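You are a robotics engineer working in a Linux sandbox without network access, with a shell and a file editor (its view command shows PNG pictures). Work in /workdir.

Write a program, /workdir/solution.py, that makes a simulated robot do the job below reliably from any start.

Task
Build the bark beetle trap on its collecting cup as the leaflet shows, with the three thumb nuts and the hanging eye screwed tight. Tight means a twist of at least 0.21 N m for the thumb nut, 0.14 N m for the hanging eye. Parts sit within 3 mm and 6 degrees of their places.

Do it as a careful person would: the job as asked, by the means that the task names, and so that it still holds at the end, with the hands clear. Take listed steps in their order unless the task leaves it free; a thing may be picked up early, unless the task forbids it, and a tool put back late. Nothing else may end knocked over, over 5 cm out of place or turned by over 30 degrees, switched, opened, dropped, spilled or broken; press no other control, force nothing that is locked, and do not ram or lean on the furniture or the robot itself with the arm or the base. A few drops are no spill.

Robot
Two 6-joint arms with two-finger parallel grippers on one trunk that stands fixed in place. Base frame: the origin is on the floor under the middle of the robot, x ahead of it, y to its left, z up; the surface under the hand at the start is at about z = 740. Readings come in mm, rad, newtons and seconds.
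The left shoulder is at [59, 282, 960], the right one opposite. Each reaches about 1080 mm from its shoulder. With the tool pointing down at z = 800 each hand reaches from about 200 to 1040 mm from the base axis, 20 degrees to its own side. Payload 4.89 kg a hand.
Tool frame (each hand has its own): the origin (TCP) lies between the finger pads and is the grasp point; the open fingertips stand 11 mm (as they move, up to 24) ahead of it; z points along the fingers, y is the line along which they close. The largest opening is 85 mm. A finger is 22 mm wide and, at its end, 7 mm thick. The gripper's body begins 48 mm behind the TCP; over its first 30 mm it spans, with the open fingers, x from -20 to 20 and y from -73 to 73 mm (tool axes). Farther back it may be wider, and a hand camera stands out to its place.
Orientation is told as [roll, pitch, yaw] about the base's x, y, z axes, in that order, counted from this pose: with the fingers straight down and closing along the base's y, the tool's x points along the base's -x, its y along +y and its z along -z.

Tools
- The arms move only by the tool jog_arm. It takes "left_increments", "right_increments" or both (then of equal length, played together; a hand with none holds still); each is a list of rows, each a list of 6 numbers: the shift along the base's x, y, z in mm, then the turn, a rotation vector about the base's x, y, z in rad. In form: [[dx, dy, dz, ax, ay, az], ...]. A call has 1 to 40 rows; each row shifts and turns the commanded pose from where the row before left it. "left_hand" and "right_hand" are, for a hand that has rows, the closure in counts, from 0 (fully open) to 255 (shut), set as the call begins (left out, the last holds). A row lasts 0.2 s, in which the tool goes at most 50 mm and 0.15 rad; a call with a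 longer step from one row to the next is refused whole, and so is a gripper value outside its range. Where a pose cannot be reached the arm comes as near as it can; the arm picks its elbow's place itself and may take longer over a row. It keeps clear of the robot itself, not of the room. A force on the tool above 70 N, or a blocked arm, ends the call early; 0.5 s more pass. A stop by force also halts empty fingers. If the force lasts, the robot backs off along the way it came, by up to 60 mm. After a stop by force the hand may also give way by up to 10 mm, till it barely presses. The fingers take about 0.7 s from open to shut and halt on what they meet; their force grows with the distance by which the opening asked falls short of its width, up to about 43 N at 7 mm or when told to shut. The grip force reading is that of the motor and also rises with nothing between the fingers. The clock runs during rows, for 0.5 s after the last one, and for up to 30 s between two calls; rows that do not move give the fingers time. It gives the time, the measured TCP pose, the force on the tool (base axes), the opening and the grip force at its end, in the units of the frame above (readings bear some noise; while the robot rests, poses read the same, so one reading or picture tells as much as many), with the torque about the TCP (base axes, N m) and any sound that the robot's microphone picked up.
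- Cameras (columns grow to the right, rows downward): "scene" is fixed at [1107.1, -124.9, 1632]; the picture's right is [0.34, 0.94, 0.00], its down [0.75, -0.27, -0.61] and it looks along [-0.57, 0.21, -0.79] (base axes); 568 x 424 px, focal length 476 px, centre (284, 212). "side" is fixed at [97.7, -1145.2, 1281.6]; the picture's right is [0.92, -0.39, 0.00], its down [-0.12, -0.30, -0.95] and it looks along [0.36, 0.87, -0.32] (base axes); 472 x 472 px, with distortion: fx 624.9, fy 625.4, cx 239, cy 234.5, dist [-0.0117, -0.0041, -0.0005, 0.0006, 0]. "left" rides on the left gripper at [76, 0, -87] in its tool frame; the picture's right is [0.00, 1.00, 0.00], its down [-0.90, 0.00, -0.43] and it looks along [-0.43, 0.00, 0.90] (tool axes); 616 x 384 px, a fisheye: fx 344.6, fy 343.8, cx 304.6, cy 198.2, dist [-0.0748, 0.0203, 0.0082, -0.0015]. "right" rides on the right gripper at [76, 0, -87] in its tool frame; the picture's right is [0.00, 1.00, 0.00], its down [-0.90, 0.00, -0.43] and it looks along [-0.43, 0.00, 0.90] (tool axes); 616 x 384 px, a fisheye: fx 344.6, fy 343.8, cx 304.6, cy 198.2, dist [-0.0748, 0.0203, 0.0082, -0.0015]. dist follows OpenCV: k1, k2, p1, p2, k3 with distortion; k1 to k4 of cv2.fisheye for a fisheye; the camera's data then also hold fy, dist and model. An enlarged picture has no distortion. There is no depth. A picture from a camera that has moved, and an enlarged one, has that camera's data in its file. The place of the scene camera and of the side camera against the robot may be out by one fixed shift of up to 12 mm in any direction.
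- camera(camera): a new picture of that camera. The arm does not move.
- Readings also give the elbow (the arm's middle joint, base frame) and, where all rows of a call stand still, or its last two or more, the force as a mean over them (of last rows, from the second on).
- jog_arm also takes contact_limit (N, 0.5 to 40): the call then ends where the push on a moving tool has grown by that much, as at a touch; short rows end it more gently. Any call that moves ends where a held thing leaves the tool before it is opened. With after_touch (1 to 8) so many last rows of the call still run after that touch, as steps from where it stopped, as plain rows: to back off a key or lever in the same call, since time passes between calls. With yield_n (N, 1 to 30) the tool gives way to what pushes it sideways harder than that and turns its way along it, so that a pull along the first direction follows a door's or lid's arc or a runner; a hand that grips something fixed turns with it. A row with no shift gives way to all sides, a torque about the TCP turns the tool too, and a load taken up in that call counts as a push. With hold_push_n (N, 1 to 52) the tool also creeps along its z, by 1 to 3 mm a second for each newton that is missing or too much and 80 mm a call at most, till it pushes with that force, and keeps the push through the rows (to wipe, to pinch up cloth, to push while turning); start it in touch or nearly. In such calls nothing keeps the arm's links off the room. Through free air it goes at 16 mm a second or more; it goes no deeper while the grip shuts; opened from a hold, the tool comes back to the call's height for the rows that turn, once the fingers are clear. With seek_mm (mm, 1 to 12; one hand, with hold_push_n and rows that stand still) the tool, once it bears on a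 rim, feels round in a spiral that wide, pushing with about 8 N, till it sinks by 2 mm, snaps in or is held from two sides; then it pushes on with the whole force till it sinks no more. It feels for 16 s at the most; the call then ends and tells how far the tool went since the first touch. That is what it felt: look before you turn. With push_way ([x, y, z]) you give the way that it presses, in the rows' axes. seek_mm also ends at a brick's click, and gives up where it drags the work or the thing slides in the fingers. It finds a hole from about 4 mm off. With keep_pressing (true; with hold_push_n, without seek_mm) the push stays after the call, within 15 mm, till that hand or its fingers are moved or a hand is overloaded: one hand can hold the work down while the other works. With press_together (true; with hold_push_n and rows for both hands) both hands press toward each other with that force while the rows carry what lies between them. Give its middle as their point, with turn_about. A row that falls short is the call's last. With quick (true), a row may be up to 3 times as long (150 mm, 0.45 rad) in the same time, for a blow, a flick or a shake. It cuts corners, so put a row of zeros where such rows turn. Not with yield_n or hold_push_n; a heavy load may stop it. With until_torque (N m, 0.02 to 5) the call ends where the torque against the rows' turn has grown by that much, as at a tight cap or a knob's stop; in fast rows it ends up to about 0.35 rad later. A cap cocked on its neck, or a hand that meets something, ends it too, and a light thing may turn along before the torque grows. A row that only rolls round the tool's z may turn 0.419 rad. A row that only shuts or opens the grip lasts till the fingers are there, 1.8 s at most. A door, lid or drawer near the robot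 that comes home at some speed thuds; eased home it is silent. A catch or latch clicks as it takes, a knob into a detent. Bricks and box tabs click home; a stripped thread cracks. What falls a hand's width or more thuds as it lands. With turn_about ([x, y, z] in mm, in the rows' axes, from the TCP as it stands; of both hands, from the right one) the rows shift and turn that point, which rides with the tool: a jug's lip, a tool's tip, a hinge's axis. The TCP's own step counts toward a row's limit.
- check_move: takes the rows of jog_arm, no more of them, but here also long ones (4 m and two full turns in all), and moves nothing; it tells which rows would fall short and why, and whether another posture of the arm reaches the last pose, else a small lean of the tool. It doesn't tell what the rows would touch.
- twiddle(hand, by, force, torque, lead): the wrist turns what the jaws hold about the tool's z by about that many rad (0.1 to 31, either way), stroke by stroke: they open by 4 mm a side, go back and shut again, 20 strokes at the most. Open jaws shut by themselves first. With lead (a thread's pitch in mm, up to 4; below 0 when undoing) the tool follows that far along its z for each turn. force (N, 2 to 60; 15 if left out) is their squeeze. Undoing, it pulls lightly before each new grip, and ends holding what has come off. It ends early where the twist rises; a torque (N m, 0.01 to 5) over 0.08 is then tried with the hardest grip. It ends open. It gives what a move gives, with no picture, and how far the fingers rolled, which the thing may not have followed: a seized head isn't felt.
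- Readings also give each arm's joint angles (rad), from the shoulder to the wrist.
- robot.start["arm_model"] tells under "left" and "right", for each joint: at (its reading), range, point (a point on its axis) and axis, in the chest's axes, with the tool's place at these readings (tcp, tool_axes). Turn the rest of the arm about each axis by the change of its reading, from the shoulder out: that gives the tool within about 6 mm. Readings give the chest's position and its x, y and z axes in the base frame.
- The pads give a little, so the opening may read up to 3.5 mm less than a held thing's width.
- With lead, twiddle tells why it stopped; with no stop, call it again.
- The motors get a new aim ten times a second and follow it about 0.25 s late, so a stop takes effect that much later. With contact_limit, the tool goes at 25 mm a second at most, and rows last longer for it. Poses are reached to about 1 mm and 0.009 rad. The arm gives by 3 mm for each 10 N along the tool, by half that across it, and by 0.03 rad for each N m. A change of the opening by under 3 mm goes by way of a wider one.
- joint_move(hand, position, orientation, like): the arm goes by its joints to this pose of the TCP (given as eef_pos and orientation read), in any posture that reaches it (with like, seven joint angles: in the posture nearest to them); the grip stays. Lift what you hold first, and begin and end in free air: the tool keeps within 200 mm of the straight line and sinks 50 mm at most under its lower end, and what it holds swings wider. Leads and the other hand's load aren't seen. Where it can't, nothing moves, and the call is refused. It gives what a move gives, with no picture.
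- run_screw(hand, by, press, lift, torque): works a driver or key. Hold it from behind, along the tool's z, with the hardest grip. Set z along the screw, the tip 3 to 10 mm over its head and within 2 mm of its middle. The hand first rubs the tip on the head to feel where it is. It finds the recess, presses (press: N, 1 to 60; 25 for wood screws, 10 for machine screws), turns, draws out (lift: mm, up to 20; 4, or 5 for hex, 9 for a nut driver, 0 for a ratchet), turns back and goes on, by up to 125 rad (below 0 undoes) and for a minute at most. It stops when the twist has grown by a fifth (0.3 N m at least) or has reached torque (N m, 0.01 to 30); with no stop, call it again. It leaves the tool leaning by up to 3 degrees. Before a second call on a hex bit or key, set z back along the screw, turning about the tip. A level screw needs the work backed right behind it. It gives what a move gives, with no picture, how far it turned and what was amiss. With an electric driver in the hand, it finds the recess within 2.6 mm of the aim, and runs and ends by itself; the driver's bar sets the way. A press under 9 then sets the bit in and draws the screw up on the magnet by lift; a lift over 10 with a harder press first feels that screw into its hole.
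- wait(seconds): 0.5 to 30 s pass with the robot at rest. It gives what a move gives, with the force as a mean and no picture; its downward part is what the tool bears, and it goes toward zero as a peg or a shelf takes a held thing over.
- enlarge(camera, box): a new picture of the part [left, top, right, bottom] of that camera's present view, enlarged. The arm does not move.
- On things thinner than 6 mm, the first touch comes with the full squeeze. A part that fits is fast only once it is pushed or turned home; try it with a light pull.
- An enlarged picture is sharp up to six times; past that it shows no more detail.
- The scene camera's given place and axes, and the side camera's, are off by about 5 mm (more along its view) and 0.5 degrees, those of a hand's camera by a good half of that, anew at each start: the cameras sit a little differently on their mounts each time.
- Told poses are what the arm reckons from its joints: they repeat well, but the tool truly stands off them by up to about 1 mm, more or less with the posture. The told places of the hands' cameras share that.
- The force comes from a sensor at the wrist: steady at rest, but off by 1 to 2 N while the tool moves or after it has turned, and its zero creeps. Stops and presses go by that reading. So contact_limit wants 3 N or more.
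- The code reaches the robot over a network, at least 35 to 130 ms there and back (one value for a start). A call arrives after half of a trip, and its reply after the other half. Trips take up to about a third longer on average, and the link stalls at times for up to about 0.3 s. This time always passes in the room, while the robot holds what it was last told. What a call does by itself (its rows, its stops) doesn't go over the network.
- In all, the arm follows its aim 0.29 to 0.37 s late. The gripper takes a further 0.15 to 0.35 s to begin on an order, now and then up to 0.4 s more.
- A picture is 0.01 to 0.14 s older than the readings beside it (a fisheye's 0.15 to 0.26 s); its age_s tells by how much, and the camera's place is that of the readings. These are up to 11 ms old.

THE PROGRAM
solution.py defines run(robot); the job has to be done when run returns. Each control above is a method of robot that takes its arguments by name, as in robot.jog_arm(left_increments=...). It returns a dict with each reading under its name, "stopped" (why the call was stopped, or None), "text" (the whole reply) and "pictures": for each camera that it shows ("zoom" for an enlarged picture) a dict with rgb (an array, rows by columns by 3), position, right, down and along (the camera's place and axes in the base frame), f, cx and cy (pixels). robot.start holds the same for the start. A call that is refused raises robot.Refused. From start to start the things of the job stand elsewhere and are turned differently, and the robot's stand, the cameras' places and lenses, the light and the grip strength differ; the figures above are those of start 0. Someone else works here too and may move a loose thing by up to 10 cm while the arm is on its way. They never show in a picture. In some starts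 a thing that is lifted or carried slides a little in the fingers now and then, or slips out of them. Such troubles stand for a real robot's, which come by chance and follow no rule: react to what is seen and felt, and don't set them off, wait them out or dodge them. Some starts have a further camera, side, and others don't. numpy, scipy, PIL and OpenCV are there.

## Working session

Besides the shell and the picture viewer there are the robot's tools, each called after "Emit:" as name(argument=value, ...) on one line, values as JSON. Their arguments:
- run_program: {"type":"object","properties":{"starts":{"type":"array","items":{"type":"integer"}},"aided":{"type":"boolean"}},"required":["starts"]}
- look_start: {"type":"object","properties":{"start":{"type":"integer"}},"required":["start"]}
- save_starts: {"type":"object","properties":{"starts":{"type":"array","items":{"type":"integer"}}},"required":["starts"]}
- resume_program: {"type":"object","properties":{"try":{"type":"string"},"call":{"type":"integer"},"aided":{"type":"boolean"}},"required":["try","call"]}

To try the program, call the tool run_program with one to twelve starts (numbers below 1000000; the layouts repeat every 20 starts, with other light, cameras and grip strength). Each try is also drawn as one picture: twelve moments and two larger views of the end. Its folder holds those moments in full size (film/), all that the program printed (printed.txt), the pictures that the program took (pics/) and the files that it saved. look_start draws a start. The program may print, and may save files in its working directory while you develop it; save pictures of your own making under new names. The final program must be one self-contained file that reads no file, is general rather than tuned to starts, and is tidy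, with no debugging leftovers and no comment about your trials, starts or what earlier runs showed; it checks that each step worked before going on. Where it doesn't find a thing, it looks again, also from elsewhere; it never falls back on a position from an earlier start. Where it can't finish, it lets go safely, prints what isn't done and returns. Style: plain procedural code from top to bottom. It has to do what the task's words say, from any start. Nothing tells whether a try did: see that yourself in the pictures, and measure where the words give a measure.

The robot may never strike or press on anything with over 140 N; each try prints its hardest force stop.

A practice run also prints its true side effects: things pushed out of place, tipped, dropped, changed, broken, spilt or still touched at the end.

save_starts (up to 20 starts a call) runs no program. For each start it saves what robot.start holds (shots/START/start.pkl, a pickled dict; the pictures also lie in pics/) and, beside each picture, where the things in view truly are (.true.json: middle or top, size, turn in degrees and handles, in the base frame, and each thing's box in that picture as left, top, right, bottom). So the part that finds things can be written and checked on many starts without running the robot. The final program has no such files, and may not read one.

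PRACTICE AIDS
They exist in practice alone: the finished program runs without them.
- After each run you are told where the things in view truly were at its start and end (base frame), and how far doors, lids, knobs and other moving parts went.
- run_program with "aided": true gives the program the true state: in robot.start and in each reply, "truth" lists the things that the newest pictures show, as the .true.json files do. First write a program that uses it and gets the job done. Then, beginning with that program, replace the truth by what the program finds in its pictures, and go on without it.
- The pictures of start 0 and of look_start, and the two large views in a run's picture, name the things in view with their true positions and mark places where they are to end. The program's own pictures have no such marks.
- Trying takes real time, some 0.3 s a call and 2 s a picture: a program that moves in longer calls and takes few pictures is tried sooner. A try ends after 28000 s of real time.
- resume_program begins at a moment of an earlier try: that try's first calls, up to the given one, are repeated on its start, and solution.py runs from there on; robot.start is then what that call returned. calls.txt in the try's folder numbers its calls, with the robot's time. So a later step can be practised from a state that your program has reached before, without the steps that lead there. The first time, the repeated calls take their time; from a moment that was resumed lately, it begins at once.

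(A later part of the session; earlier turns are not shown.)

Emit:
run_program(starts=[158,159,160,161,162,163,164,165,166,167,168,169])

```text
start 158: the program ran to its end; ended at 807 s after 352 calls; force stops 0; side effects: trap nut2 was dropped, not set down; trap eye was dropped, not set down; picture: runs/031_start158/film.png
truly, at the start (base frame, mm): collecting cup middle [639.0, 56.0, 868.0], turned 86.0 degrees; trap funnel middle [444.0, 497.0, 772.0], turned 76.0 degrees; trap funnel middle [399.0, 274.0, 772.0], turned 137.0 degrees; trap funnel middle [641.0, 258.0, 772.0], turned -61.0 degrees; short spacer middle [428.0, 41.0, 760.0], turned 55.0 degrees; short spacer middle [601.0, -399.0, 760.0], turned 103.0 degrees; short spacer middle [583.0, -301.0, 764.0], turned -106.0 degrees; short spacer middle [393.0, 86.0, 760.0], turned -55.0 degrees; short spacer middle [384.0, -165.0, 760.0], turned -11.0 degrees; short spacer middle [687.0, -96.0, 760.0], turned -45.0 degrees; long spacer middle [533.0, -275.0, 769.0], turned 33.0 degrees; long spacer middle [662.0, -284.0, 769.0], turned -65.0 degrees; long spacer middle [561.0, -402.0, 765.0], turned 160.0 degrees; drain sieve middle [457.0, -293.0, 756.0], turned -90.0 degrees; lure holder middle [480.0, -143.0, 755.0], turned -90.0 degrees; lure vial middle [704.0, -138.0, 760.0], turned 19.0 degrees
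truly, at the end (base frame, mm): collecting cup middle [639.0, 56.0, 868.0], turned 86.0 degrees; trap funnel middle [444.0, 497.0, 772.0], turned 76.0 degrees; trap funnel middle [399.0, 274.0, 772.0], turned 137.0 degrees; trap funnel middle [641.0, 258.0, 772.0], turned -61.0 degrees; short spacer middle [428.0, 41.0, 760.0], turned 55.0 degrees; short spacer middle [601.0, -399.0, 760.0], turned 103.0 degrees; short spacer middle [583.0, -301.0, 764.0], turned -106.0 degrees; short spacer middle [393.0, 86.0, 760.0], turned -55.0 degrees; short spacer middle [384.0, -165.0, 760.0], turned -11.0 degrees; short spacer middle [687.0, -96.0, 760.0], turned -45.0 degrees; long spacer middle [533.0, -275.0, 769.0], turned 33.0 degrees; long spacer middle [662.0, -284.0, 769.0], turned -65.0 degrees; long spacer middle [561.0, -402.0, 765.0], turned 160.0 degrees; drain sieve middle [457.0, -293.0, 756.0], turned -90.0 degrees; lure holder middle [475.0, -148.0, 755.0], turned -96.0 degrees; lure vial middle [704.0, -138.0, 760.0], turned 19.0 degrees
nut g0.01 H drop@77(z312,t1.0,s0) g0.01 H drop@99(z279,t0.8,s0) g0.00 H drop@122(z235,t0.8,s0) <137 thumb nut is not where it was> g0.01 g0.01 H drop@212(z145,t1.0,s0) <227 thumb nut needs another grip> <236 thumb nut needs another grip> <246 thumb nut needs another grip> <256 thumb nut needs another grip> <266 thumb nut needs another grip> <275 thumb nut needs another grip> <284 thumb nut needs another grip>
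eye g0.00 H drop@299(z255,t0.0,s0) g0.00 H drop@323(z244,t0.0,s0) g0.00 OK

start 159: the program ran to its end; ended at 1035 s after 532 calls; force stops 0; side effects: none; picture: runs/031_start159/film.png
truly, at the start (base frame, mm): collecting cup middle [637.0, 15.0, 868.0], turned -92.0 degrees; trap funnel middle [498.0, 455.0, 772.0], turned -64.0 degrees; trap funnel middle [531.0, 229.0, 772.0], turned -63.0 degrees; trap funnel middle [701.0, 210.0, 772.0], turned -63.0 degrees; short spacer middle [412.0, -218.0, 760.0], turned 37.0 degrees; short spacer middle [448.0, 13.0, 760.0], turned 82.0 degrees; short spacer middle [745.0, -440.0, 760.0], turned -144.0 degrees; short spacer middle [628.0, -92.0, 760.0], turned 86.0 degrees; short spacer middle [578.0, -372.0, 764.0], turned -127.0 degrees; short spacer middle [483.0, -419.0, 760.0], turned 2.0 degrees; long spacer middle [588.0, -415.0, 765.0], turned 92.0 degrees; long spacer middle [737.0, -31.0, 765.0], turned -129.0 degrees; long spacer middle [653.0, -358.0, 769.0], turned 47.0 degrees; drain sieve middle [507.0, -343.0, 756.0], turned -90.0 degrees; lure holder middle [531.0, -193.0, 755.0], turned -90.0 degrees; lure vial middle [461.0, 67.0, 760.0], turned -71.0 degrees
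truly, at the end (base frame, mm): collecting cup middle [637.0, 15.0, 868.0], turned -92.0 degrees; trap funnel middle [498.0, 455.0, 772.0], turned -64.0 degrees; trap funnel middle [531.0, 229.0, 772.0], turned -63.0 degrees; trap funnel middle [701.0, 210.0, 772.0], turned -63.0 degrees; short spacer middle [412.0, -218.0, 760.0], turned 37.0 degrees; short spacer middle [448.0, 13.0, 760.0], turned 82.0 degrees; short spacer middle [745.0, -440.0, 760.0], turned -144.0 degrees; short spacer middle [628.0, -92.0, 760.0], turned 86.0 degrees; short spacer middle [578.0, -372.0, 764.0], turned -127.0 degrees; short spacer middle [483.0, -419.0, 760.0], turned 2.0 degrees; long spacer middle [588.0, -415.0, 765.0], turned 92.0 degrees; long spacer middle [737.0, -31.0, 765.0], turned -129.0 degrees; long spacer middle [653.0, -358.0, 769.0], turned 47.0 degrees; drain sieve middle [507.0, -343.0, 756.0], turned -90.0 degrees; lure holder middle [530.0, -193.0, 755.0], turned -90.0 degrees; lure vial middle [461.0, 67.0, 760.0], turned -71.0 degrees
nut g0.01 H drop@77(z142,t0.9,s0) <93 thumb nut is not where it was> <108 thumb nut is not where it was> <122 thumb nut is not where it was> <172 thumb nut is not where it was> <223 thumb nut needs another grip> <231 thumb nut is not where it was> <279 her hand can take the thumb nut from where it i> <327 her hand can take the thumb nut from where it i> <374 her hand can take the thumb nut from where it i> <421 her hand can take the thumb nut from where it i> <468 her hand can take the thumb nut from where it i>
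eye g0.00 H drop@479(z171,t0.0,s0) g0.00 H drop@503(z167,t0.0,s0) g0.00 OK

start 160: the program ran to its end; ended at 732 s after 321 calls; force stops 0; side effects: trap nut2 was dropped, not set down; trap eye was dropped, not set down; picture: runs/031_start160/film.png
truly, at the start (base frame, mm): collecting cup middle [593.0, 102.0, 868.0], turned -85.0 degrees; trap funnel middle [469.0, 496.0, 772.0], turned -59.0 degrees; trap funnel middle [434.0, 286.0, 772.0], turned -1.0 degrees; trap funnel middle [642.0, 316.0, 772.0], turned -59.0 degrees; short spacer middle [373.0, -270.0, 760.0], turned -12.0 degrees; short spacer middle [533.0, -343.0, 760.0], turned -145.0 degrees; short spacer middle [700.0, -222.0, 760.0], turned 40.0 degrees; short spacer middle [718.0, 90.0, 760.0], turned -171.0 degrees; short spacer middle [385.0, -212.0, 760.0], turned -143.0 degrees; short spacer middle [697.0, -42.0, 760.0], turned 12.0 degrees; long spacer middle [650.0, -124.0, 769.0], turned 139.0 degrees; long spacer middle [470.0, 138.0, 765.0], turned -16.0 degrees; long spacer middle [651.0, -43.0, 769.0], turned 111.0 degrees; drain sieve middle [457.0, -243.0, 756.0], turned -90.0 degrees; lure holder middle [481.0, -93.0, 755.0], turned -90.0 degrees; lure vial middle [442.0, -347.0, 760.0], turned -11.0 degrees
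truly, at the end (base frame, mm): collecting cup middle [593.0, 102.0, 868.0], turned -85.0 degrees; trap funnel middle [469.0, 496.0, 772.0], turned -59.0 degrees; trap funnel middle [436.0, 285.0, 772.0], turned -1.0 degrees; trap funnel middle [642.0, 316.0, 772.0], turned -59.0 degrees; short spacer middle [373.0, -270.0, 760.0], turned -12.0 degrees; short spacer middle [533.0, -343.0, 760.0], turned -145.0 degrees; short spacer middle [700.0, -222.0, 760.0], turned 40.0 degrees; short spacer middle [718.0, 90.0, 760.0], turned -171.0 degrees; short spacer middle [385.0, -212.0, 760.0], turned -143.0 degrees; short spacer middle [697.0, -42.0, 760.0], turned 12.0 degrees; long spacer middle [650.0, -124.0, 769.0], turned 139.0 degrees; long spacer middle [470.0, 138.0, 765.0], turned -16.0 degrees; long spacer middle [651.0, -43.0, 769.0], turned 111.0 degrees; drain sieve middle [457.0, -243.0, 756.0], turned -90.0 degrees; lure holder middle [481.0, -93.0, 755.0], turned -90.0 degrees; lure vial middle [442.0, -347.0, 760.0], turned -11.0 degrees
nut g0.01 H drop@75(z130,t0.8,s0) g0.01 H drop@99(z182,t0.9,s0) <115 thumb nut needs another grip> g3.11 g1.55 g0.01 H drop@174(z140,t0.9,s0) <188 thumb nut is not where it was> g0.01 g0.01 H drop@227(z250,t0.8,s0) g0.00 OK
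eye g0.00 H drop@268(z212,t0.0,s0) g0.01 H drop@292(z199,t0.0,s0) g0.00 OK

start 161: the program ran to its end; ended at 1423 s after 613 calls; force stops 0; side effects: none; picture: runs/031_start161/film.png
truly, at the start (base frame, mm): collecting cup middle [527.0, 1.0, 868.0], turned 85.0 degrees; trap funnel middle [470.0, 403.0, 772.0], turned 54.0 degrees; trap funnel middle [455.0, 192.0, 772.0], turned 151.0 degrees; trap funnel middle [697.0, 212.0, 772.0], turned -60.0 degrees; short spacer middle [806.0, 68.0, 760.0], turned 54.0 degrees; short spacer middle [429.0, -274.0, 760.0], turned 148.0 degrees; short spacer middle [753.0, -261.0, 760.0], turned 17.0 degrees; short spacer middle [704.0, -358.0, 764.0], turned 150.0 degrees; short spacer middle [695.0, -253.0, 764.0], turned -23.0 degrees; short spacer middle [577.0, -450.0, 760.0], turned 158.0 degrees; long spacer middle [669.0, -414.0, 765.0], turned -35.0 degrees; long spacer middle [635.0, -87.0, 765.0], turned 29.0 degrees; long spacer middle [420.0, -22.0, 765.0], turned 77.0 degrees; drain sieve middle [495.0, -358.0, 756.0], turned -136.0 degrees; lure holder middle [530.0, -193.0, 755.0], turned -90.0 degrees; lure vial middle [675.0, -17.0, 760.0], turned -78.0 degrees
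truly, at the end (base frame, mm): collecting cup middle [527.0, 1.0, 868.0], turned 85.0 degrees; trap funnel middle [470.0, 403.0, 772.0], turned 54.0 degrees; trap funnel middle [455.0, 192.0, 772.0], turned 151.0 degrees; trap funnel middle [697.0, 212.0, 772.0], turned -60.0 degrees; short spacer middle [806.0, 68.0, 760.0], turned 54.0 degrees; short spacer middle [429.0, -274.0, 760.0], turned 148.0 degrees; short spacer middle [753.0, -261.0, 760.0], turned 17.0 degrees; short spacer middle [704.0, -358.0, 764.0], turned 151.0 degrees; short spacer middle [695.0, -253.0, 764.0], turned -23.0 degrees; short spacer middle [577.0, -450.0, 760.0], turned 158.0 degrees; long spacer middle [669.0, -414.0, 765.0], turned -35.0 degrees; long spacer middle [635.0, -87.0, 765.0], turned 29.0 degrees; long spacer middle [420.0, -22.0, 765.0], turned 77.0 degrees; drain sieve middle [495.0, -358.0, 756.0], turned -136.0 degrees; lure holder middle [530.0, -193.0, 755.0], turned -90.0 degrees; lure vial middle [670.0, -21.0, 760.0], turned -81.0 degrees
nut g0.01 H drop@75(z175,t0.8,s0) <89 thumb nut needs another grip> <93 thumb nut is not where it was> <144 thumb nut needs another grip> <152 thumb nut needs another grip> <160 thumb nut needs another grip> g3.10 <187 thumb nut needs another grip> g1.54 <211 thumb nut is not where it was> <262 thumb nut is not where it was> <310 her hand can take the thumb nut from where it i> <360 thumb nut is not where it was> <408 her hand can take the thumb nut from where it i>
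eye g0.01 H drop@420(z211,t0.0,s0) g0.00 H drop@444(z192,t0.0,s0) <464 hanging eye needs another grip> g1.78 <499 hand met something beside the hanging eye> g1.78 g1.79 g1.79 <561 anging eye can be brought to its seat> g1.78 <589 hanging eye needs another grip> <601 hand met something beside the hanging eye> <611 hanging eye needs another grip>

start 162: the program ran to its end; ended at 1190 s after 500 calls; force stops 0; side effects: none; picture: runs/031_start162/film.png
truly, at the start (base frame, mm): collecting cup middle [763.0, 54.0, 868.0], turned -89.0 degrees; trap funnel middle [649.0, 501.0, 772.0], turned -85.0 degrees; trap funnel middle [673.0, 283.0, 772.0], turned -61.0 degrees; trap funnel middle [843.0, 270.0, 772.0], turned -61.0 degrees; short spacer middle [875.0, 105.0, 760.0], turned -112.0 degrees; short spacer middle [637.0, 96.0, 760.0], turned 148.0 degrees; short spacer middle [577.0, -245.0, 760.0], turned 24.0 degrees; short spacer middle [875.0, -390.0, 760.0], turned -96.0 degrees; short spacer middle [748.0, -383.0, 760.0], turned 180.0 degrees; short spacer middle [836.0, -386.0, 760.0], turned -3.0 degrees; long spacer middle [887.0, -220.0, 765.0], turned -157.0 degrees; long spacer middle [857.0, -343.0, 769.0], turned 138.0 degrees; long spacer middle [887.0, -34.0, 765.0], turned -100.0 degrees; drain sieve middle [657.0, -293.0, 756.0], turned -90.0 degrees; lure holder middle [699.0, -132.0, 755.0], turned -78.0 degrees; lure vial middle [564.0, -107.0, 760.0], turned 100.0 degrees
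truly, at the end (base frame, mm): collecting cup middle [763.0, 54.0, 868.0], turned -89.0 degrees; trap funnel middle [649.0, 501.0, 772.0], turned -85.0 degrees; trap funnel middle [673.0, 283.0, 772.0], turned -61.0 degrees; trap funnel middle [843.0, 270.0, 772.0], turned -61.0 degrees; short spacer middle [875.0, 105.0, 760.0], turned -112.0 degrees; short spacer middle [637.0, 96.0, 760.0], turned 148.0 degrees; short spacer middle [577.0, -245.0, 760.0], turned 24.0 degrees; short spacer middle [875.0, -390.0, 760.0], turned -96.0 degrees; short spacer middle [748.0, -383.0, 760.0], turned 180.0 degrees; short spacer middle [836.0, -386.0, 760.0], turned -3.0 degrees; long spacer middle [887.0, -220.0, 765.0], turned -157.0 degrees; long spacer middle [857.0, -343.0, 769.0], turned 138.0 degrees; long spacer middle [887.0, -34.0, 765.0], turned -100.0 degrees; drain sieve middle [657.0, -293.0, 756.0], turned -90.0 degrees; lure holder middle [699.0, -132.0, 755.0], turned -78.0 degrees; lure vial middle [564.0, -107.0, 760.0], turned 100.0 degrees
nut <80 her hand can take the thumb nut from where it i> <91 her hand can take the thumb nut from where it i> <102 her hand can take the thumb nut from where it i> <113 her hand can take the thumb nut from where it i> <124 her hand can take the thumb nut from where it i> <136 her hand can take the thumb nut from where it i> <147 her hand can take the thumb nut from where it i> <158 her hand can take the thumb nut from where it i> <205 her hand can take the thumb nut from where it i> <252 her hand can take the thumb nut from where it i> <299 her hand can take the thumb nut from where it i> <346 her hand can take the thumb nut from where it i>
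eye g0.01 g0.00 H drop@378(z147,t0.0,s0) g1.79 g1.79 <438 hanging eye needs another grip> <448 hanging eye needs another grip> <458 hanging eye needs another grip> <468 hanging eye needs another grip> <478 hanging eye needs another grip> <488 hanging eye needs another grip> <498 hanging eye needs another grip>

start 163: the program ran to its end; ended at 1331 s after 669 calls; force stops 0; side effects: trap eye was dropped, not set down; trap nut1 was dropped, not set down; picture: runs/031_start163/film.png
truly, at the start (base frame, mm): collecting cup middle [548.0, 10.0, 868.0], turned -91.0 degrees; trap funnel middle [467.0, 395.0, 772.0], turned -62.0 degrees; trap funnel middle [414.0, 185.0, 772.0], turned 101.0 degrees; trap funnel middle [630.0, 205.0, 772.0], turned -62.0 degrees; short spacer middle [356.0, -289.0, 760.0], turned 84.0 degrees; short spacer middle [702.0, -397.0, 760.0], turned 54.0 degrees; short spacer middle [524.0, -445.0, 760.0], turned 111.0 degrees; short spacer middle [689.0, -49.0, 760.0], turned -145.0 degrees; short spacer middle [563.0, -451.0, 760.0], turned -18.0 degrees; short spacer middle [689.0, -190.0, 760.0], turned -153.0 degrees; long spacer middle [438.0, 37.0, 765.0], turned -143.0 degrees; long spacer middle [604.0, -462.0, 765.0], turned -122.0 degrees; long spacer middle [392.0, -438.0, 765.0], turned 179.0 degrees; drain sieve middle [457.0, -343.0, 756.0], turned -90.0 degrees; lure holder middle [481.0, -193.0, 755.0], turned -90.0 degrees; lure vial middle [482.0, -440.0, 760.0], turned 58.0 degrees
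truly, at the end (base frame, mm): collecting cup middle [548.0, 10.0, 868.0], turned -91.0 degrees; trap funnel middle [467.0, 395.0, 772.0], turned -62.0 degrees; trap funnel middle [414.0, 185.0, 772.0], turned 101.0 degrees; trap funnel middle [630.0, 205.0, 772.0], turned -65.0 degrees; short spacer middle [356.0, -289.0, 760.0], turned 84.0 degrees; short spacer middle [702.0, -397.0, 760.0], turned 54.0 degrees; short spacer middle [524.0, -445.0, 760.0], turned 111.0 degrees; short spacer middle [689.0, -49.0, 760.0], turned -145.0 degrees; short spacer middle [563.0, -451.0, 760.0], turned -18.0 degrees; short spacer middle [689.0, -190.0, 760.0], turned -153.0 degrees; long spacer middle [438.0, 37.0, 765.0], turned -143.0 degrees; long spacer middle [604.0, -462.0, 765.0], turned -122.0 degrees; long spacer middle [392.0, -438.0, 765.0], turned 179.0 degrees; drain sieve middle [457.0, -343.0, 756.0], turned -90.0 degrees; lure holder middle [481.0, -193.0, 755.0], turned -90.0 degrees; lure vial middle [482.0, -440.0, 760.0], turned 58.0 degrees
nut g0.01 H drop@74(z240,t1.0,s0) <89 thumb nut needs another grip> g3.12 g1.54 g0.01 H drop@141(z305,t0.8,s0) g0.01 H drop@200(z302,t0.9,s0) <251 thumb nut is not where it was> <302 thumb nut is not where it was> <348 her hand can take the thumb nut from where it i> <404 thumb nut is not where it was> <455 thumb nut is not where it was> <503 her hand can take the thumb nut from where it i> <553 thumb nut is not where it was> <605 her hand can take the thumb nut from where it i>
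eye g0.00 H drop@618(z227,t0.0,s0) g0.00 H drop@641(z192,t0.0,s0) g0.00 OK

start 164: the program ran to its end; ended at 1116 s after 427 calls; force stops 0; side effects: trap nut0 was dropped, not set down; trap eye was dropped, not set down; picture: runs/031_start164/film.png
truly, at the start (base frame, mm): collecting cup middle [791.0, 64.0, 868.0], turned -1.0 degrees; trap funnel middle [685.0, 467.0, 772.0], turned -63.0 degrees; trap funnel middle [675.0, 294.0, 772.0], turned -63.0 degrees; trap funnel middle [844.0, 274.0, 772.0], turned -63.0 degrees; short spacer middle [631.0, 27.0, 760.0], turned 123.0 degrees; short spacer middle [947.0, 147.0, 760.0], turned -150.0 degrees; short spacer middle [677.0, 74.0, 760.0], turned 5.0 degrees; short spacer middle [826.0, -225.0, 764.0], turned -180.0 degrees; short spacer middle [792.0, -295.0, 764.0], turned -39.0 degrees; short spacer middle [790.0, -242.0, 764.0], turned -127.0 degrees; long spacer middle [901.0, 25.0, 765.0], turned -90.0 degrees; long spacer middle [905.0, -261.0, 765.0], turned 96.0 degrees; long spacer middle [570.0, -365.0, 765.0], turned 175.0 degrees; drain sieve middle [657.0, -293.0, 756.0], turned -90.0 degrees; lure holder middle [681.0, -143.0, 755.0], turned -90.0 degrees; lure vial middle [736.0, -399.0, 760.0], turned 180.0 degrees
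truly, at the end (base frame, mm): collecting cup middle [791.0, 64.0, 868.0], turned -1.0 degrees; trap funnel middle [685.0, 467.0, 772.0], turned -63.0 degrees; trap funnel middle [675.0, 294.0, 772.0], turned -63.0 degrees; trap funnel middle [844.0, 274.0, 772.0], turned -63.0 degrees; short spacer middle [631.0, 27.0, 760.0], turned 123.0 degrees; short spacer middle [947.0, 147.0, 760.0], turned -150.0 degrees; short spacer middle [677.0, 74.0, 760.0], turned 5.0 degrees; short spacer middle [824.0, -226.0, 767.0], turned 180.0 degrees; short spacer middle [792.0, -293.0, 765.0], turned -39.0 degrees; short spacer middle [789.0, -241.0, 766.0], turned -128.0 degrees; long spacer middle [901.0, 25.0, 765.0], turned -90.0 degrees; long spacer middle [905.0, -261.0, 765.0], turned 96.0 degrees; long spacer middle [570.0, -365.0, 765.0], turned 175.0 degrees; drain sieve middle [657.0, -291.0, 757.0], turned -90.0 degrees; lure holder middle [679.0, -139.0, 763.0], turned -90.0 degrees; lure vial middle [736.0, -399.0, 760.0], turned 180.0 degrees
nut g0.01 g0.01 H drop@92(z335,t0.9,s0) <108 thumb nut needs another grip> <117 thumb nut needs another grip> <127 thumb nut needs another grip> <137 thumb nut needs another grip> <147 thumb nut needs another grip> <157 thumb nut needs another grip> <167 thumb nut needs another grip> <177 thumb nut needs another grip> <187 thumb nut needs another grip> <197 thumb nut needs another grip> g3.12 g1.54 g0.01 H drop@255(z176,t1.0,s0)
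eye g0.00 g0.00 H drop@289(z181,t0.0,s0) g0.02 <310 left arm did not get where it was sent (stopped> g1.47 g0.01 H drop@355(z190,t0.0,s0) g1.58 <393 hanging eye needs another grip> <401 hanging eye needs another grip> <409 hanging eye needs another grip> <417 hanging eye needs another grip> <425 hanging eye needs another grip>

start 165: the program ran to its end; ended at 1134 s after 519 calls; force stops 0; side effects: none; picture: runs/031_start165/film.png
truly, at the start (base frame, mm): collecting cup middle [681.0, -20.0, 868.0], turned 2.0 degrees; trap funnel middle [634.0, 405.0, 772.0], turned -65.0 degrees; trap funnel middle [620.0, 233.0, 772.0], turned -65.0 degrees; trap funnel middle [789.0, 209.0, 772.0], turned -65.0 degrees; short spacer middle [811.0, 11.0, 760.0], turned -154.0 degrees; short spacer middle [710.0, -301.0, 764.0], turned 119.0 degrees; short spacer middle [535.0, 45.0, 760.0], turned -26.0 degrees; short spacer middle [516.0, -169.0, 760.0], turned -110.0 degrees; short spacer middle [859.0, -376.0, 760.0], turned -37.0 degrees; short spacer middle [518.0, -345.0, 747.0], turned 87.0 degrees; long spacer middle [513.0, -227.0, 765.0], turned -45.0 degrees; long spacer middle [885.0, 49.0, 765.0], turned 58.0 degrees; long spacer middle [692.0, -434.0, 765.0], turned 166.0 degrees; drain sieve middle [607.0, -343.0, 756.0], turned -90.0 degrees; lure holder middle [631.0, -193.0, 755.0], turned -90.0 degrees; lure vial middle [535.0, -73.0, 760.0], turned -87.0 degrees
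truly, at the end (base frame, mm): collecting cup middle [681.0, -20.0, 868.0], turned 2.0 degrees; trap funnel middle [634.0, 405.0, 772.0], turned -65.0 degrees; trap funnel middle [620.0, 233.0, 772.0], turned -65.0 degrees; trap funnel middle [789.0, 209.0, 772.0], turned -65.0 degrees; short spacer middle [811.0, 11.0, 760.0], turned -154.0 degrees; short spacer middle [710.0, -301.0, 764.0], turned 119.0 degrees; short spacer middle [535.0, 45.0, 760.0], turned -26.0 degrees; short spacer middle [516.0, -169.0, 760.0], turned -110.0 degrees; short spacer middle [859.0, -376.0, 760.0], turned -37.0 degrees; short spacer middle [518.0, -345.0, 747.0], turned 87.0 degrees; long spacer middle [513.0, -227.0, 765.0], turned -45.0 degrees; long spacer middle [885.0, 49.0, 765.0], turned 58.0 degrees; long spacer middle [692.0, -434.0, 765.0], turned 166.0 degrees; drain sieve middle [607.0, -343.0, 756.0], turned -90.0 degrees; lure holder middle [631.0, -193.0, 755.0], turned -90.0 degrees; lure vial middle [535.0, -73.0, 760.0], turned -87.0 degrees
nut <72 right arm did not get where it was sent (stoppe> g0.00 g0.01 H drop@147(z181,t0.8,s0) <163 thumb nut is not where it was> <178 thumb nut is not where it was> <193 thumb nut is not where it was> <208 thumb nut is not where it was> <256 her hand can take the thumb nut from where it i> <306 thumb nut needs another grip> <310 her hand can take the thumb nut from where it i> <361 thumb nut needs another grip> <365 her hand can take the thumb nut from where it i> <417 thumb nut is not where it was>
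eye g0.00 H drop@432(z183,t0.0,s0) g1.80 <469 hanging eye needs another grip> <477 hanging eye needs another grip> <485 hanging eye needs another grip> <493 hanging eye needs another grip> <501 hanging eye needs another grip> <509 hanging eye needs another grip> <517 hanging eye needs another grip>

start 166: the program ran to its end; ended at 1173 s after 568 calls; force stops 0; side effects: trap nut2 was dropped, not set down; trap eye was dropped, not set down; picture: runs/031_start166/film.png
truly, at the start (base frame, mm): collecting cup middle [583.0, 49.0, 868.0], turned -76.0 degrees; trap funnel middle [490.0, 460.0, 772.0], turned -59.0 degrees; trap funnel middle [442.0, 276.0, 772.0], turned 5.0 degrees; trap funnel middle [715.0, 245.0, 772.0], turned -7.0 degrees; short spacer middle [708.0, -66.0, 760.0], turned -47.0 degrees; short spacer middle [710.0, -123.0, 760.0], turned 175.0 degrees; short spacer middle [694.0, -11.0, 760.0], turned -5.0 degrees; short spacer middle [583.0, -269.0, 764.0], turned -36.0 degrees; short spacer middle [656.0, -182.0, 764.0], turned -108.0 degrees; short spacer middle [618.0, -75.0, 764.0], turned 100.0 degrees; long spacer middle [601.0, -337.0, 769.0], turned -143.0 degrees; long spacer middle [702.0, -356.0, 765.0], turned -81.0 degrees; long spacer middle [383.0, -119.0, 765.0], turned -12.0 degrees; drain sieve middle [442.0, -287.0, 756.0], turned -81.0 degrees; lure holder middle [481.0, -143.0, 755.0], turned -90.0 degrees; lure vial middle [420.0, 78.0, 760.0], turned -28.0 degrees
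truly, at the end (base frame, mm): collecting cup middle [583.0, 49.0, 868.0], turned -76.0 degrees; trap funnel middle [490.0, 460.0, 772.0], turned -59.0 degrees; trap funnel middle [442.0, 276.0, 772.0], turned 5.0 degrees; trap funnel middle [715.0, 245.0, 772.0], turned -7.0 degrees; short spacer middle [708.0, -66.0, 760.0], turned -47.0 degrees; short spacer middle [710.0, -123.0, 760.0], turned 175.0 degrees; short spacer middle [694.0, -11.0, 760.0], turned -5.0 degrees; short spacer middle [583.0, -269.0, 764.0], turned -36.0 degrees; short spacer middle [656.0, -182.0, 764.0], turned -108.0 degrees; short spacer middle [618.0, -75.0, 764.0], turned 100.0 degrees; long spacer middle [601.0, -337.0, 769.0], turned -143.0 degrees; long spacer middle [702.0, -390.0, 765.0], turned -141.0 degrees; long spacer middle [383.0, -119.0, 765.0], turned -12.0 degrees; drain sieve middle [442.0, -287.0, 756.0], turned -81.0 degrees; lure holder middle [480.0, -143.0, 755.0], turned -90.0 degrees; lure vial middle [150.0, -63.0, 56.0], turned 153.0 degrees
nut g0.01 H drop@75(z336,t0.8,s0) <91 thumb nut needs another grip> g2.99 g1.54 g0.01 H drop@153(z292,t0.9,s0) <204 thumb nut is not where it was> <254 thumb nut is not where it was> <301 her hand can take the thumb nut from where it i> <351 thumb nut is not where it was> g1.54 g1.54 g0.01 H drop@452(z155,t0.9,s0) g0.00 H drop@476(z130,t1.0,s0) g0.01 OK
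eye g0.01 H drop@515(z200,t0.0,s0) g0.00 H drop@539(z200,t0.0,s0) g0.00 OK

start 167: the program ran to its end; ended at 532 s after 251 calls; force stops 0; side effects: trap nut1 was dropped, not set down; trap eye was dropped, not set down; picture: runs/031_start167/film.png
truly, at the start (base frame, mm): collecting cup middle [531.0, 17.0, 868.0], turned -15.0 degrees; trap funnel middle [472.0, 401.0, 772.0], turned -60.0 degrees; trap funnel middle [403.0, 206.0, 772.0], turned 165.0 degrees; trap funnel middle [667.0, 211.0, 772.0], turned 93.0 degrees; short spacer middle [626.0, -203.0, 764.0], turned 85.0 degrees; short spacer middle [694.0, -247.0, 760.0], turned -130.0 degrees; short spacer middle [669.0, 7.0, 760.0], turned -9.0 degrees; short spacer middle [539.0, -454.0, 760.0], turned -25.0 degrees; short spacer middle [603.0, -289.0, 764.0], turned -95.0 degrees; short spacer middle [578.0, -417.0, 760.0], turned 64.0 degrees; long spacer middle [732.0, 88.0, 765.0], turned -169.0 degrees; long spacer middle [374.0, -396.0, 765.0], turned 70.0 degrees; long spacer middle [635.0, -92.0, 765.0], turned 114.0 degrees; drain sieve middle [457.0, -343.0, 756.0], turned -90.0 degrees; lure holder middle [481.0, -193.0, 755.0], turned -90.0 degrees; lure vial middle [676.0, -463.0, 760.0], turned -113.0 degrees
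truly, at the end (base frame, mm): collecting cup middle [531.0, 17.0, 868.0], turned -15.0 degrees; trap funnel middle [472.0, 401.0, 772.0], turned -60.0 degrees; trap funnel middle [403.0, 206.0, 772.0], turned 165.0 degrees; trap funnel middle [669.0, 243.0, 769.0], turned 69.0 degrees; short spacer middle [626.0, -203.0, 764.0], turned 85.0 degrees; short spacer middle [694.0, -247.0, 760.0], turned -130.0 degrees; short spacer middle [669.0, 7.0, 760.0], turned -9.0 degrees; short spacer middle [539.0, -454.0, 760.0], turned -25.0 degrees; short spacer middle [603.0, -289.0, 764.0], turned -95.0 degrees; short spacer middle [578.0, -417.0, 760.0], turned 64.0 degrees; long spacer middle [730.0, 93.0, 765.0], turned -153.0 degrees; long spacer middle [374.0, -396.0, 765.0], turned 70.0 degrees; long spacer middle [635.0, -92.0, 765.0], turned 114.0 degrees; drain sieve middle [457.0, -343.0, 756.0], turned -90.0 degrees; lure holder middle [481.0, -193.0, 755.0], turned -90.0 degrees; lure vial middle [676.0, -463.0, 760.0], turned -113.0 degrees
nut g0.01 H drop@74(z249,t0.9,s0) g0.00 H drop@99(z195,t0.8,s0) g0.01 H drop@121(z169,t1.0,s0) g0.57 H drop@144(z346,t0.7,s0) g0.01 g0.00 OK
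eye g0.01 H drop@198(z149,t0.0,s0) g0.00 H drop@222(z193,t0.0,s0) g0.00 OK

start 168: the program ran to its end; ended at 1207 s after 615 calls; force stops 0; side effects: none; picture: runs/031_start168/film.png
truly, at the start (base frame, mm): collecting cup middle [555.0, 18.0, 868.0], turned -9.0 degrees; trap funnel middle [576.0, 406.0, 772.0], turned -62.0 degrees; trap funnel middle [569.0, 234.0, 772.0], turned -62.0 degrees; trap funnel middle [738.0, 217.0, 772.0], turned -62.0 degrees; short spacer middle [720.0, 32.0, 760.0], turned -122.0 degrees; short spacer middle [643.0, -393.0, 764.0], turned 64.0 degrees; short spacer middle [679.0, -447.0, 760.0], turned -172.0 degrees; short spacer middle [690.0, -212.0, 764.0], turned -127.0 degrees; short spacer middle [713.0, -27.0, 760.0], turned 173.0 degrees; short spacer middle [797.0, -447.0, 760.0], turned 113.0 degrees; long spacer middle [459.0, -182.0, 765.0], turned -166.0 degrees; long spacer middle [534.0, -88.0, 765.0], turned 161.0 degrees; long spacer middle [727.0, -432.0, 765.0], turned -179.0 degrees; drain sieve middle [557.0, -343.0, 756.0], turned -90.0 degrees; lure holder middle [580.0, -193.0, 755.0], turned -90.0 degrees; lure vial middle [780.0, -28.0, 760.0], turned -166.0 degrees
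truly, at the end (base frame, mm): collecting cup middle [555.0, 18.0, 868.0], turned -9.0 degrees; trap funnel middle [576.0, 406.0, 772.0], turned -62.0 degrees; trap funnel middle [569.0, 234.0, 772.0], turned -62.0 degrees; trap funnel middle [738.0, 217.0, 772.0], turned -62.0 degrees; short spacer middle [720.0, 32.0, 760.0], turned -122.0 degrees; short spacer middle [628.0, -436.0, 747.0], turned -52.0 degrees; short spacer middle [679.0, -447.0, 760.0], turned -172.0 degrees; short spacer middle [690.0, -212.0, 764.0], turned -127.0 degrees; short spacer middle [713.0, -27.0, 760.0], turned 173.0 degrees; short spacer middle [797.0, -447.0, 760.0], turned 113.0 degrees; long spacer middle [459.0, -182.0, 765.0], turned -166.0 degrees; long spacer middle [534.0, -88.0, 765.0], turned 161.0 degrees; long spacer middle [727.0, -432.0, 765.0], turned -179.0 degrees; drain sieve middle [557.0, -343.0, 756.0], turned -90.0 degrees; lure holder middle [580.0, -193.0, 755.0], turned -90.0 degrees; lure vial middle [780.0, -28.0, 760.0], turned -166.0 degrees
nut g0.01 H drop@75(z135,t1.0,s0) <91 thumb nut is not where it was> <140 thumb nut needs another grip> <144 thumb nut is not where it was> <192 her hand can take the thumb nut from where it i> <206 thumb nut needs another grip> g1.54 g0.01 H drop@237(z210,t1.0,s0) <289 thumb nut is not where it was> <340 thumb nut is not where it was> <388 her hand can take the thumb nut from where it i> <435 her hand can take the thumb nut from where it i> <486 thumb nut is not where it was>
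eye g0.00 H drop@501(z176,t0.0,s0) g0.01 H drop@525(z197,t0.0,s0) <577 hanging eye needs another grip> g1.34 g0.00 OK

start 169: the program ran to its end; ended at 1493 s after 690 calls; force stops 0; side effects: none; picture: runs/031_start169/film.png
truly, at the start (base frame, mm): collecting cup middle [729.0, 59.0, 868.0], turned -118.0 degrees; trap funnel middle [692.0, 476.0, 772.0], turned -66.0 degrees; trap funnel middle [673.0, 304.0, 772.0], turned -66.0 degrees; trap funnel middle [841.0, 275.0, 772.0], turned -66.0 degrees; short spacer middle [881.0, 137.0, 760.0], turned -101.0 degrees; short spacer middle [740.0, -337.0, 764.0], turned -166.0 degrees; short spacer middle [727.0, -384.0, 760.0], turned 59.0 degrees; short spacer middle [849.0, 16.0, 760.0], turned 176.0 degrees; short spacer middle [900.0, -161.0, 760.0], turned 143.0 degrees; short spacer middle [768.0, -169.0, 764.0], turned -131.0 degrees; long spacer middle [922.0, 110.0, 765.0], turned 50.0 degrees; long spacer middle [590.0, 29.0, 765.0], turned 70.0 degrees; long spacer middle [675.0, -387.0, 765.0], turned -40.0 degrees; drain sieve middle [657.0, -293.0, 756.0], turned -90.0 degrees; lure holder middle [681.0, -143.0, 755.0], turned -90.0 degrees; lure vial middle [785.0, -393.0, 760.0], turned -2.0 degrees
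truly, at the end (base frame, mm): collecting cup middle [729.0, 59.0, 868.0], turned -118.0 degrees; trap funnel middle [692.0, 475.0, 772.0], turned -66.0 degrees; trap funnel middle [673.0, 304.0, 772.0], turned -66.0 degrees; trap funnel middle [841.0, 275.0, 772.0], turned -66.0 degrees; short spacer middle [881.0, 137.0, 760.0], turned -101.0 degrees; short spacer middle [735.0, -340.0, 764.0], turned -166.0 degrees; short spacer middle [727.0, -384.0, 760.0], turned 59.0 degrees; short spacer middle [849.0, 16.0, 760.0], turned 176.0 degrees; short spacer middle [900.0, -161.0, 760.0], turned 143.0 degrees; short spacer middle [764.0, -172.0, 764.0], turned -132.0 degrees; long spacer middle [922.0, 110.0, 765.0], turned 50.0 degrees; long spacer middle [590.0, 29.0, 765.0], turned 70.0 degrees; long spacer middle [675.0, -387.0, 765.0], turned -40.0 degrees; drain sieve middle [652.0, -296.0, 756.0], turned -90.0 degrees; lure holder middle [676.0, -146.0, 755.0], turned -90.0 degrees; lure vial middle [785.0, -393.0, 760.0], turned -2.0 degrees
nut g0.01 H drop@77(z189,t0.9,s0) g0.01 H drop@99(z168,t0.9,s0) <113 thumb nut is not where it was> <171 fingers did not shut on the thumb nut alone> <179 thumb nut needs another grip> <188 fingers did not shut on the thumb nut alone> <192 thumb nut needs another grip> <196 thumb nut is not where it was> <243 her hand can take the thumb nut from where it i> <290 her hand can take the thumb nut from where it i> <341 thumb nut is not where it was> <388 her hand can take the thumb nut from where it i>
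eye g0.20 H drop@401(z190,t0.0,s0) <427 hand met something beside the hanging eye> g1.78 g1.78 g1.54 <487 anging eye can be brought to its seat> g1.81 g1.61 g1.77 <548 anging eye can be brought to its seat> <560 fingers did not shut on the hanging eye alone> <568 hanging eye needs another grip> g1.57 g1.75 g1.70 <628 anging eye can be brought to its seat> g1.79 g1.79 g1.79 <689 anging eye can be brought to its seat>
```

```bash
cd /workdir; cat w/l.py w/ev.py; python3 w/l.py 031_start165 432 486 | cut -c1-150 | grep -v fit_resting | tail -42; grep -A14 -E 'fit(469|464|465)_' runs/031_start165/trace.txt | cut -c1-110 | head -30
```

```text
import sys,re,glob,ast
import numpy as np
# l.py run from to : merged compact log
d=glob.glob('/workdir/runs/'+sys.argv[1])[0]; a,b=int(sys.argv[2]),int(sys.argv[3])
T={}; n=0
for l in open(d+'/trace.txt'):
    m=re.match(r'\s+fit(\d+)_\d+_(\S+) (.*)',l)
    if m: n=int(m[1]); T.setdefault(n,[]).append(m[2].replace('<genexpr>','g')+' '+re.sub(r'\s+',' ',m[3]).replace('0.','.'))
    elif not l.startswith('checkpoint'):
        m=re.search(r'call (\d+)',l); n=int(m[1]) if m else n; T.setdefault(n,[]).append('## '+l.strip()[:400])
f=lambda v,p=1:' '.join(('%.*f'%(p,x)).replace('0.','.',1) if abs(x)<1 and p>1 else '%.*f'%(p,x) for x in v)
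for l in open(d+'/log.txt'):
    m=re.match(r'(\d+) (\w+) (\{.*?\}) -> ?(.*)',l); i=int(m[1])
    if not a<=i<=b: continue
    k=eval(m[3])
    if m[2] in('camera','enlarge'): print(i,'pic',' | '.join(T.get(i,[]))); continue
    h='left' if 'left_increments' in k or k.get('hand')=='left' else 'right'; r=k.pop(h+'_increments',(0,[0]*6)); c=k.pop(h+'_hand',None)
    q=re.match(r'(\S+) (\[.*?\]) (\[.*?\]) (\[.*?\]) (\[.*?\]) (\S+) ?(.*)',m[4]); P,O,F,M=[ast.literal_eval(q[j]) for j in(2,3,4,5)]
    t=re.sub(r'[a-z]* joints allow[^]]*]','',q[7]); t=re.sub(r'the commanded pose is now the measured one|\((left|right) hand\)|stopped in','',t).strip()
    print(i,h[0].upper(),f'{r[0]}x[{f(r[1][:3],0)}|{r[1][5]:.2f}]',f'o{85-c/3:.0f}' if c is not None else '',*[f'{x[:2]}{y}' for x,y in k.items()],'>',f(P),'|',f(O,2),'F',f(F,0),'M',f(M,2),'o',q[6],t[:150],' | '.join(T.get(i,[])))
import re,sys,glob
for a in sys.argv[1:]:
    s,f,t,k=a.split(':'); print('==',a)
    for l in open(sorted(glob.glob(f'/workdir/runs/*{s}'))[-1]+'/trace.txt'):
        m=re.search(r'call (\d+)|fit(\d+)',l)
        if m and int(f)<=int(m[1] or m[2])<=int(t):
            if l.startswith('found'): print('F'+m[1],*re.findall(k+r'\S+',l)[-3:],end='; ')
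            elif 'locate' in l or 'centre_on' in l or 'seated' in l: print(m[2],l.split()[0][-6:-3],l.split()[1],end='; ')
            elif 'Setb' in l: print(l[13:50].strip(),end='; ')
    print()
437 pic seated_part .35 [ .09 .03 2.3 -7.44 5.24 -16.06]
438 R 9x[86 -253 0|-0.00] o85 > 766.8 -286.5 1083.8 | -.00 .20 .00 F 1 -0 0 M .02 .19 .00 o 85.3  
439 pic 
440 pic 
441 R 3x[32 67 0|0.00] o85 > 798.2 -219.8 1083.6 | -.00 .20 .00 F 1 -1 -0 M .09 .19 -.02 o 85.3  
442 pic 
443 pic ## found eye~1.78(711,-246)0.57 call 443
444 R 6x[-90 -25 0|-0.00] o85 > 708.6 -244.4 1083.6 | .00 .00 .00 F 2 -1 1 M .08 .22 .01 o 85.3  
445 R 10x[0 0 -215|-0.00]  > 708.8 -244.0 868.8 | .00 .00 .00 F 1 -0 1 M .08 .13 .01 o 85.3  
447 R 10x[0 0 215|0.00]  > 708.2 -243.8 1083.6 | .00 .00 .00 F 1 -1 0 M .12 .09 -.01 o 85.3  
448 R 8x[18 -1 0|0.35] o85 > 726.5 -245.3 1084.4 | .11 -.21 .34 F 0 0 1 M -.04 .00 -.01 o 85.3  
449 R 10x[0 0 -235|-0.00]  > 726.3 -245.0 848.9 | .11 -.21 .34 F -0 -0 1 M .00 -.01 -.01 o 85.3  
451 R 2x[-1 5 0|-0.02] o34 > 725.4 -240.3 848.9 | .04 -.24 .35 F 0 -1 1 M .08 .01 .03 o 34.0  
452 R 2x[1 -1 -44|0.00]  > 725.6 -241.7 805.0 | .04 -.24 .35 F 0 -0 1 M .01 .02 .02 o 34.0  
453 R 12x[-0 1 -32|-0.00]  co5.0 > 726.4 -241.0 772.6 | .04 -.24 .35 F -0 0 0 M -.02 -.01 .01 o 34.0  
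454 R 1x[0 0 0|0.00] o0 > 726.5 -241.0 772.6 | .04 -.24 .35 F 0 0 1 M -.05 .06 .01 o 21.9  
455 R 12x[0 0 311|0.00]  > 726.3 -240.3 1083.5 | .04 -.24 .35 F -0 0 -1 M -.02 -.04 -.01 o 21.9  
456 R 17x[22 -148 0|-1.90]  > 749.2 -389.0 1084.0 | .00 -.00 -1.57 F 4 -3 1 M .42 .57 .05 o 21.9  
457 R 11x[0 0 -251|0.00]  > 749.1 -389.1 832.4 | .00 -.00 -1.57 F 4 -3 1 M .45 .53 .05 o 21.9  
458 pic g .88 [-.03 -.08 -.45 .3 3.75 1.81] | g .84 [ .28 -.05 -.66 .92 2.1 5.06]
459 R 14x[0 0 -54|0.00]  co4.0 > 748.9 -389.0 777.7 | .00 -.00 -1.57 F 0 -0 -0 M .03 .01 -.01 o 21.9  
460 R 10x[0 0 -10|-0.00]  co3.0 > 749.5 -388.9 771.3 | .00 -.00 -1.57 F -0 0 0 M -.05 -.06 .00 o 21.9 row 8 : the force on the tool changed by as much
461 R 1x[0 0 0|0.00] o34 > 749.5 -388.9 771.3 | .00 -.00 -1.57 F -0 0 -0 M -.04 -.01 .00 o 34.0  
462 R 12x[0 0 314|0.00]  > 748.8 -388.7 1085.4 | .00 -.00 -1.57 F -0 0 -0 M -.05 -.01 -.01 o 34.0  
463 R 14x[-0 20 0|1.56] o85 > 748.9 -368.9 1085.8 | -.00 -.00 -.00 F -3 3 -2 M -.44 -.46 -.06 o 84.8  
464 R 10x[0 0 -215|-0.00]  > 749.0 -368.7 870.5 | -.00 -.00 -.00 F -3 3 -2 M -.43 -.45 -.05 o 84.8  
466 R 10x[0 0 215|0.00]  > 748.9 -368.7 1085.4 | -.00 -.00 -.00 F -3 3 -2 M -.44 -.42 -.06 o 84.8  
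467 R 23x[4 18 0|-1.40] o85 > 753.3 -351.2 1085.0 | -.11 -.78 -1.52 F -1 -0 2 M .23 -.17 .15 o 84.8  
468 R 10x[0 0 -235|0.00]  > 753.3 -351.2 849.7 | -.11 -.78 -1.53 F -1 0 3 M .28 -.19 .17 o 84.8  
470 R 10x[0 0 235|0.00]  > 753.1 -351.1 1085.4 | -.11 -.78 -1.53 F -1 -0 2 M .23 -.19 .16 o 84.8  
471 R 23x[-5 -15 0|1.40] o85 > 746.5 -365.4 1085.6 | -.00 .00 -.00 F -3 3 -2 M -.39 -.43 -.04 o 84.8  
472 R 10x[0 0 -215|-0.00]  > 746.5 -364.9 870.7 | -.00 .00 -.00 F -3 3 -2 M -.46 -.44 -.04 o 84.8  
474 R 10x[0 0 215|0.00]  > 746.6 -365.1 1085.7 | -.00 .00 -.00 F -3 3 -2 M -.45 -.44 -.05 o 84.8  
475 R 23x[5 15 0|-1.39] o85 > 753.0 -351.3 1085.5 | -.12 -.78 -1.52 F -1 -0 2 M .24 -.20 .19 o 84.8  
476 R 10x[0 0 -235|0.00]  > 752.9 -351.0 850.1 | -.12 -.78 -1.52 F -1 0 2 M .25 -.19 .18 o 84.8  
478 R 10x[0 0 235|0.00]  > 752.9 -351.0 1085.4 | -.12 -.78 -1.52 F -1 -0 2 M .26 -.20 .16 o 84.8  
479 R 23x[-5 -15 0|1.39] o85 > 747.4 -367.0 1085.4 | .00 .00 .00 F -4 3 -2 M -.45 -.48 -.06 o 84.8  
480 R 10x[0 0 -215|-0.00]  > 747.1 -367.0 870.5 | -.00 -.00 .00 F -3 3 -2 M -.46 -.42 -.05 o 84.8  
482 R 10x[0 0 215|0.00]  > 746.6 -367.1 1085.5 | -.00 -.00 .00 F -3 3 -2 M -.46 -.41 -.07 o 84.8  
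483 R 23x[5 15 0|-1.39] o85 > 753.1 -350.9 1085.4 | -.12 -.78 -1.52 F -1 -0 2 M .24 -.19 .15 o 84.8  
484 R 10x[0 0 -235|0.00]  > 753.2 -350.8 850.3 | -.12 -.78 -1.52 F -1 -0 2 M .22 -.20 .18 o 84.8  
486 R 10x[0 0 235|0.00]  > 752.9 -351.2 1085.0 | -.12 -.78 -1.52 F -1 0 2 M .25 -.17 .13 o 84.8  
  fit465_198_fit_resting 0.83 [-0.03  0.03  0.11 -0.73 77.48 26.49]
  fit465_199_fit_resting 0.66 [   0.38    0.11   -2.85 -148.2    25.07  -62.46]
  fit465_200_fit_resting 0.50 [  1.11  -0.02  -3.74 -49.5  -73.07  46.13]
  fit465_201_fit_resting 0.61 [   0.43    0.41   -0.97 -147.31  -59.3   -38.91]
  fit465_202_fit_resting 0.49 [   2.58    0.     -6.25 -183.     48.26   63.22]
  fit465_203_fit_resting 0.34 [  1.18  -0.52  -3.83 144.38 -69.63  17.74]
  fit465_204_fit_resting 0.48 [  2.56  -0.66  -5.52  -8.51 155.84  56.48]
  fit465_205_fit_resting 0.48 [  0.67  -0.9   -3.55 -78.19 140.37 -12.66]
  fit465_206_fit_resting 0.44 [   2.59   -0.72   -7.93 -109.38   62.46  -16.08]
  fit465_207_fit_resting 0.46 [  1.02  -1.27  -5.46 234.48 -21.13  66.33]
  fit465_208_fit_resting 0.48 [   1.84   -0.7    -6.77 -242.25   39.67  -20.94]
  fit465_209_fit_resting 0.46 [  2.23   2.32  -5.68 -54.59  40.68  38.83]
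  fit469_210_fit_resting 0.80 [ -0.22  -0.77  -0.35 -10.83   0.48  45.37]
  fit469_211_fit_resting 0.55 [ -0.57  -2.41  -2.39 -70.51  85.19 -12.62]
  fit469_212_fit_resting 0.52 [  -0.29   -1.79   -1.84  -48.53 -129.81   40.98]
  fit469_213_fit_resting 0.48 [  -1.2    -4.29   -3.83   97.33   77.92 -100.4 ]
  fit469_214_fit_resting 0.46 [  0.01  -5.26  -5.18 211.44 -25.02 -57.  ]
  fit469_215_fit_resting 0.49 [   0.23   -6.29   -4.78  123.95 -183.07  105.65]
  fit469_216_fit_resting 0.44 [  -0.65   -5.22   -4.3   156.31 -108.91   67.32]
  fit469_217_fit_resting 0.45 [  2.7    0.87  -3.62 191.69 -96.41 210.82]
  fit469_218_fit_resting 0.74 [  -0.49   -2.69   -1.85 -194.51  -22.52   29.12]
  fit469_219_fit_resting 0.54 [  -0.76   -5.28   -3.4  -135.89  -12.55  -26.21]
  fit469_220_fit_resting 0.42 [ -1.56   0.38  -6.21 150.19   0.59 -79.8 ]
  fit469_221_fit_resting 0.55 [  -0.8    -3.91   -1.24 -127.63   -5.22  -21.87]
sSetback: the hanging eye needs another grip call 469
  fit473_222_fit_resting 0.82 [-0.07  0.09 -0.05  0.31 80.05 26.79]
  fit473_223_fit_resting 0.62 [   0.47    0.24   -2.87 -128.95  -64.75  -64.22]
  fit473_224_fit_resting 0.51 [  0.99   0.27  -2.26 -58.38 -56.02  43.22]
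  fit473_225_fit_resting 0.35 [ 1.96 -0.65 -6.47 62.86 34.51 34.78]
  fit473_226_fit_resting 0.37 [  2.41  -0.81  -5.34 114.41 -73.83 -49.52]
```

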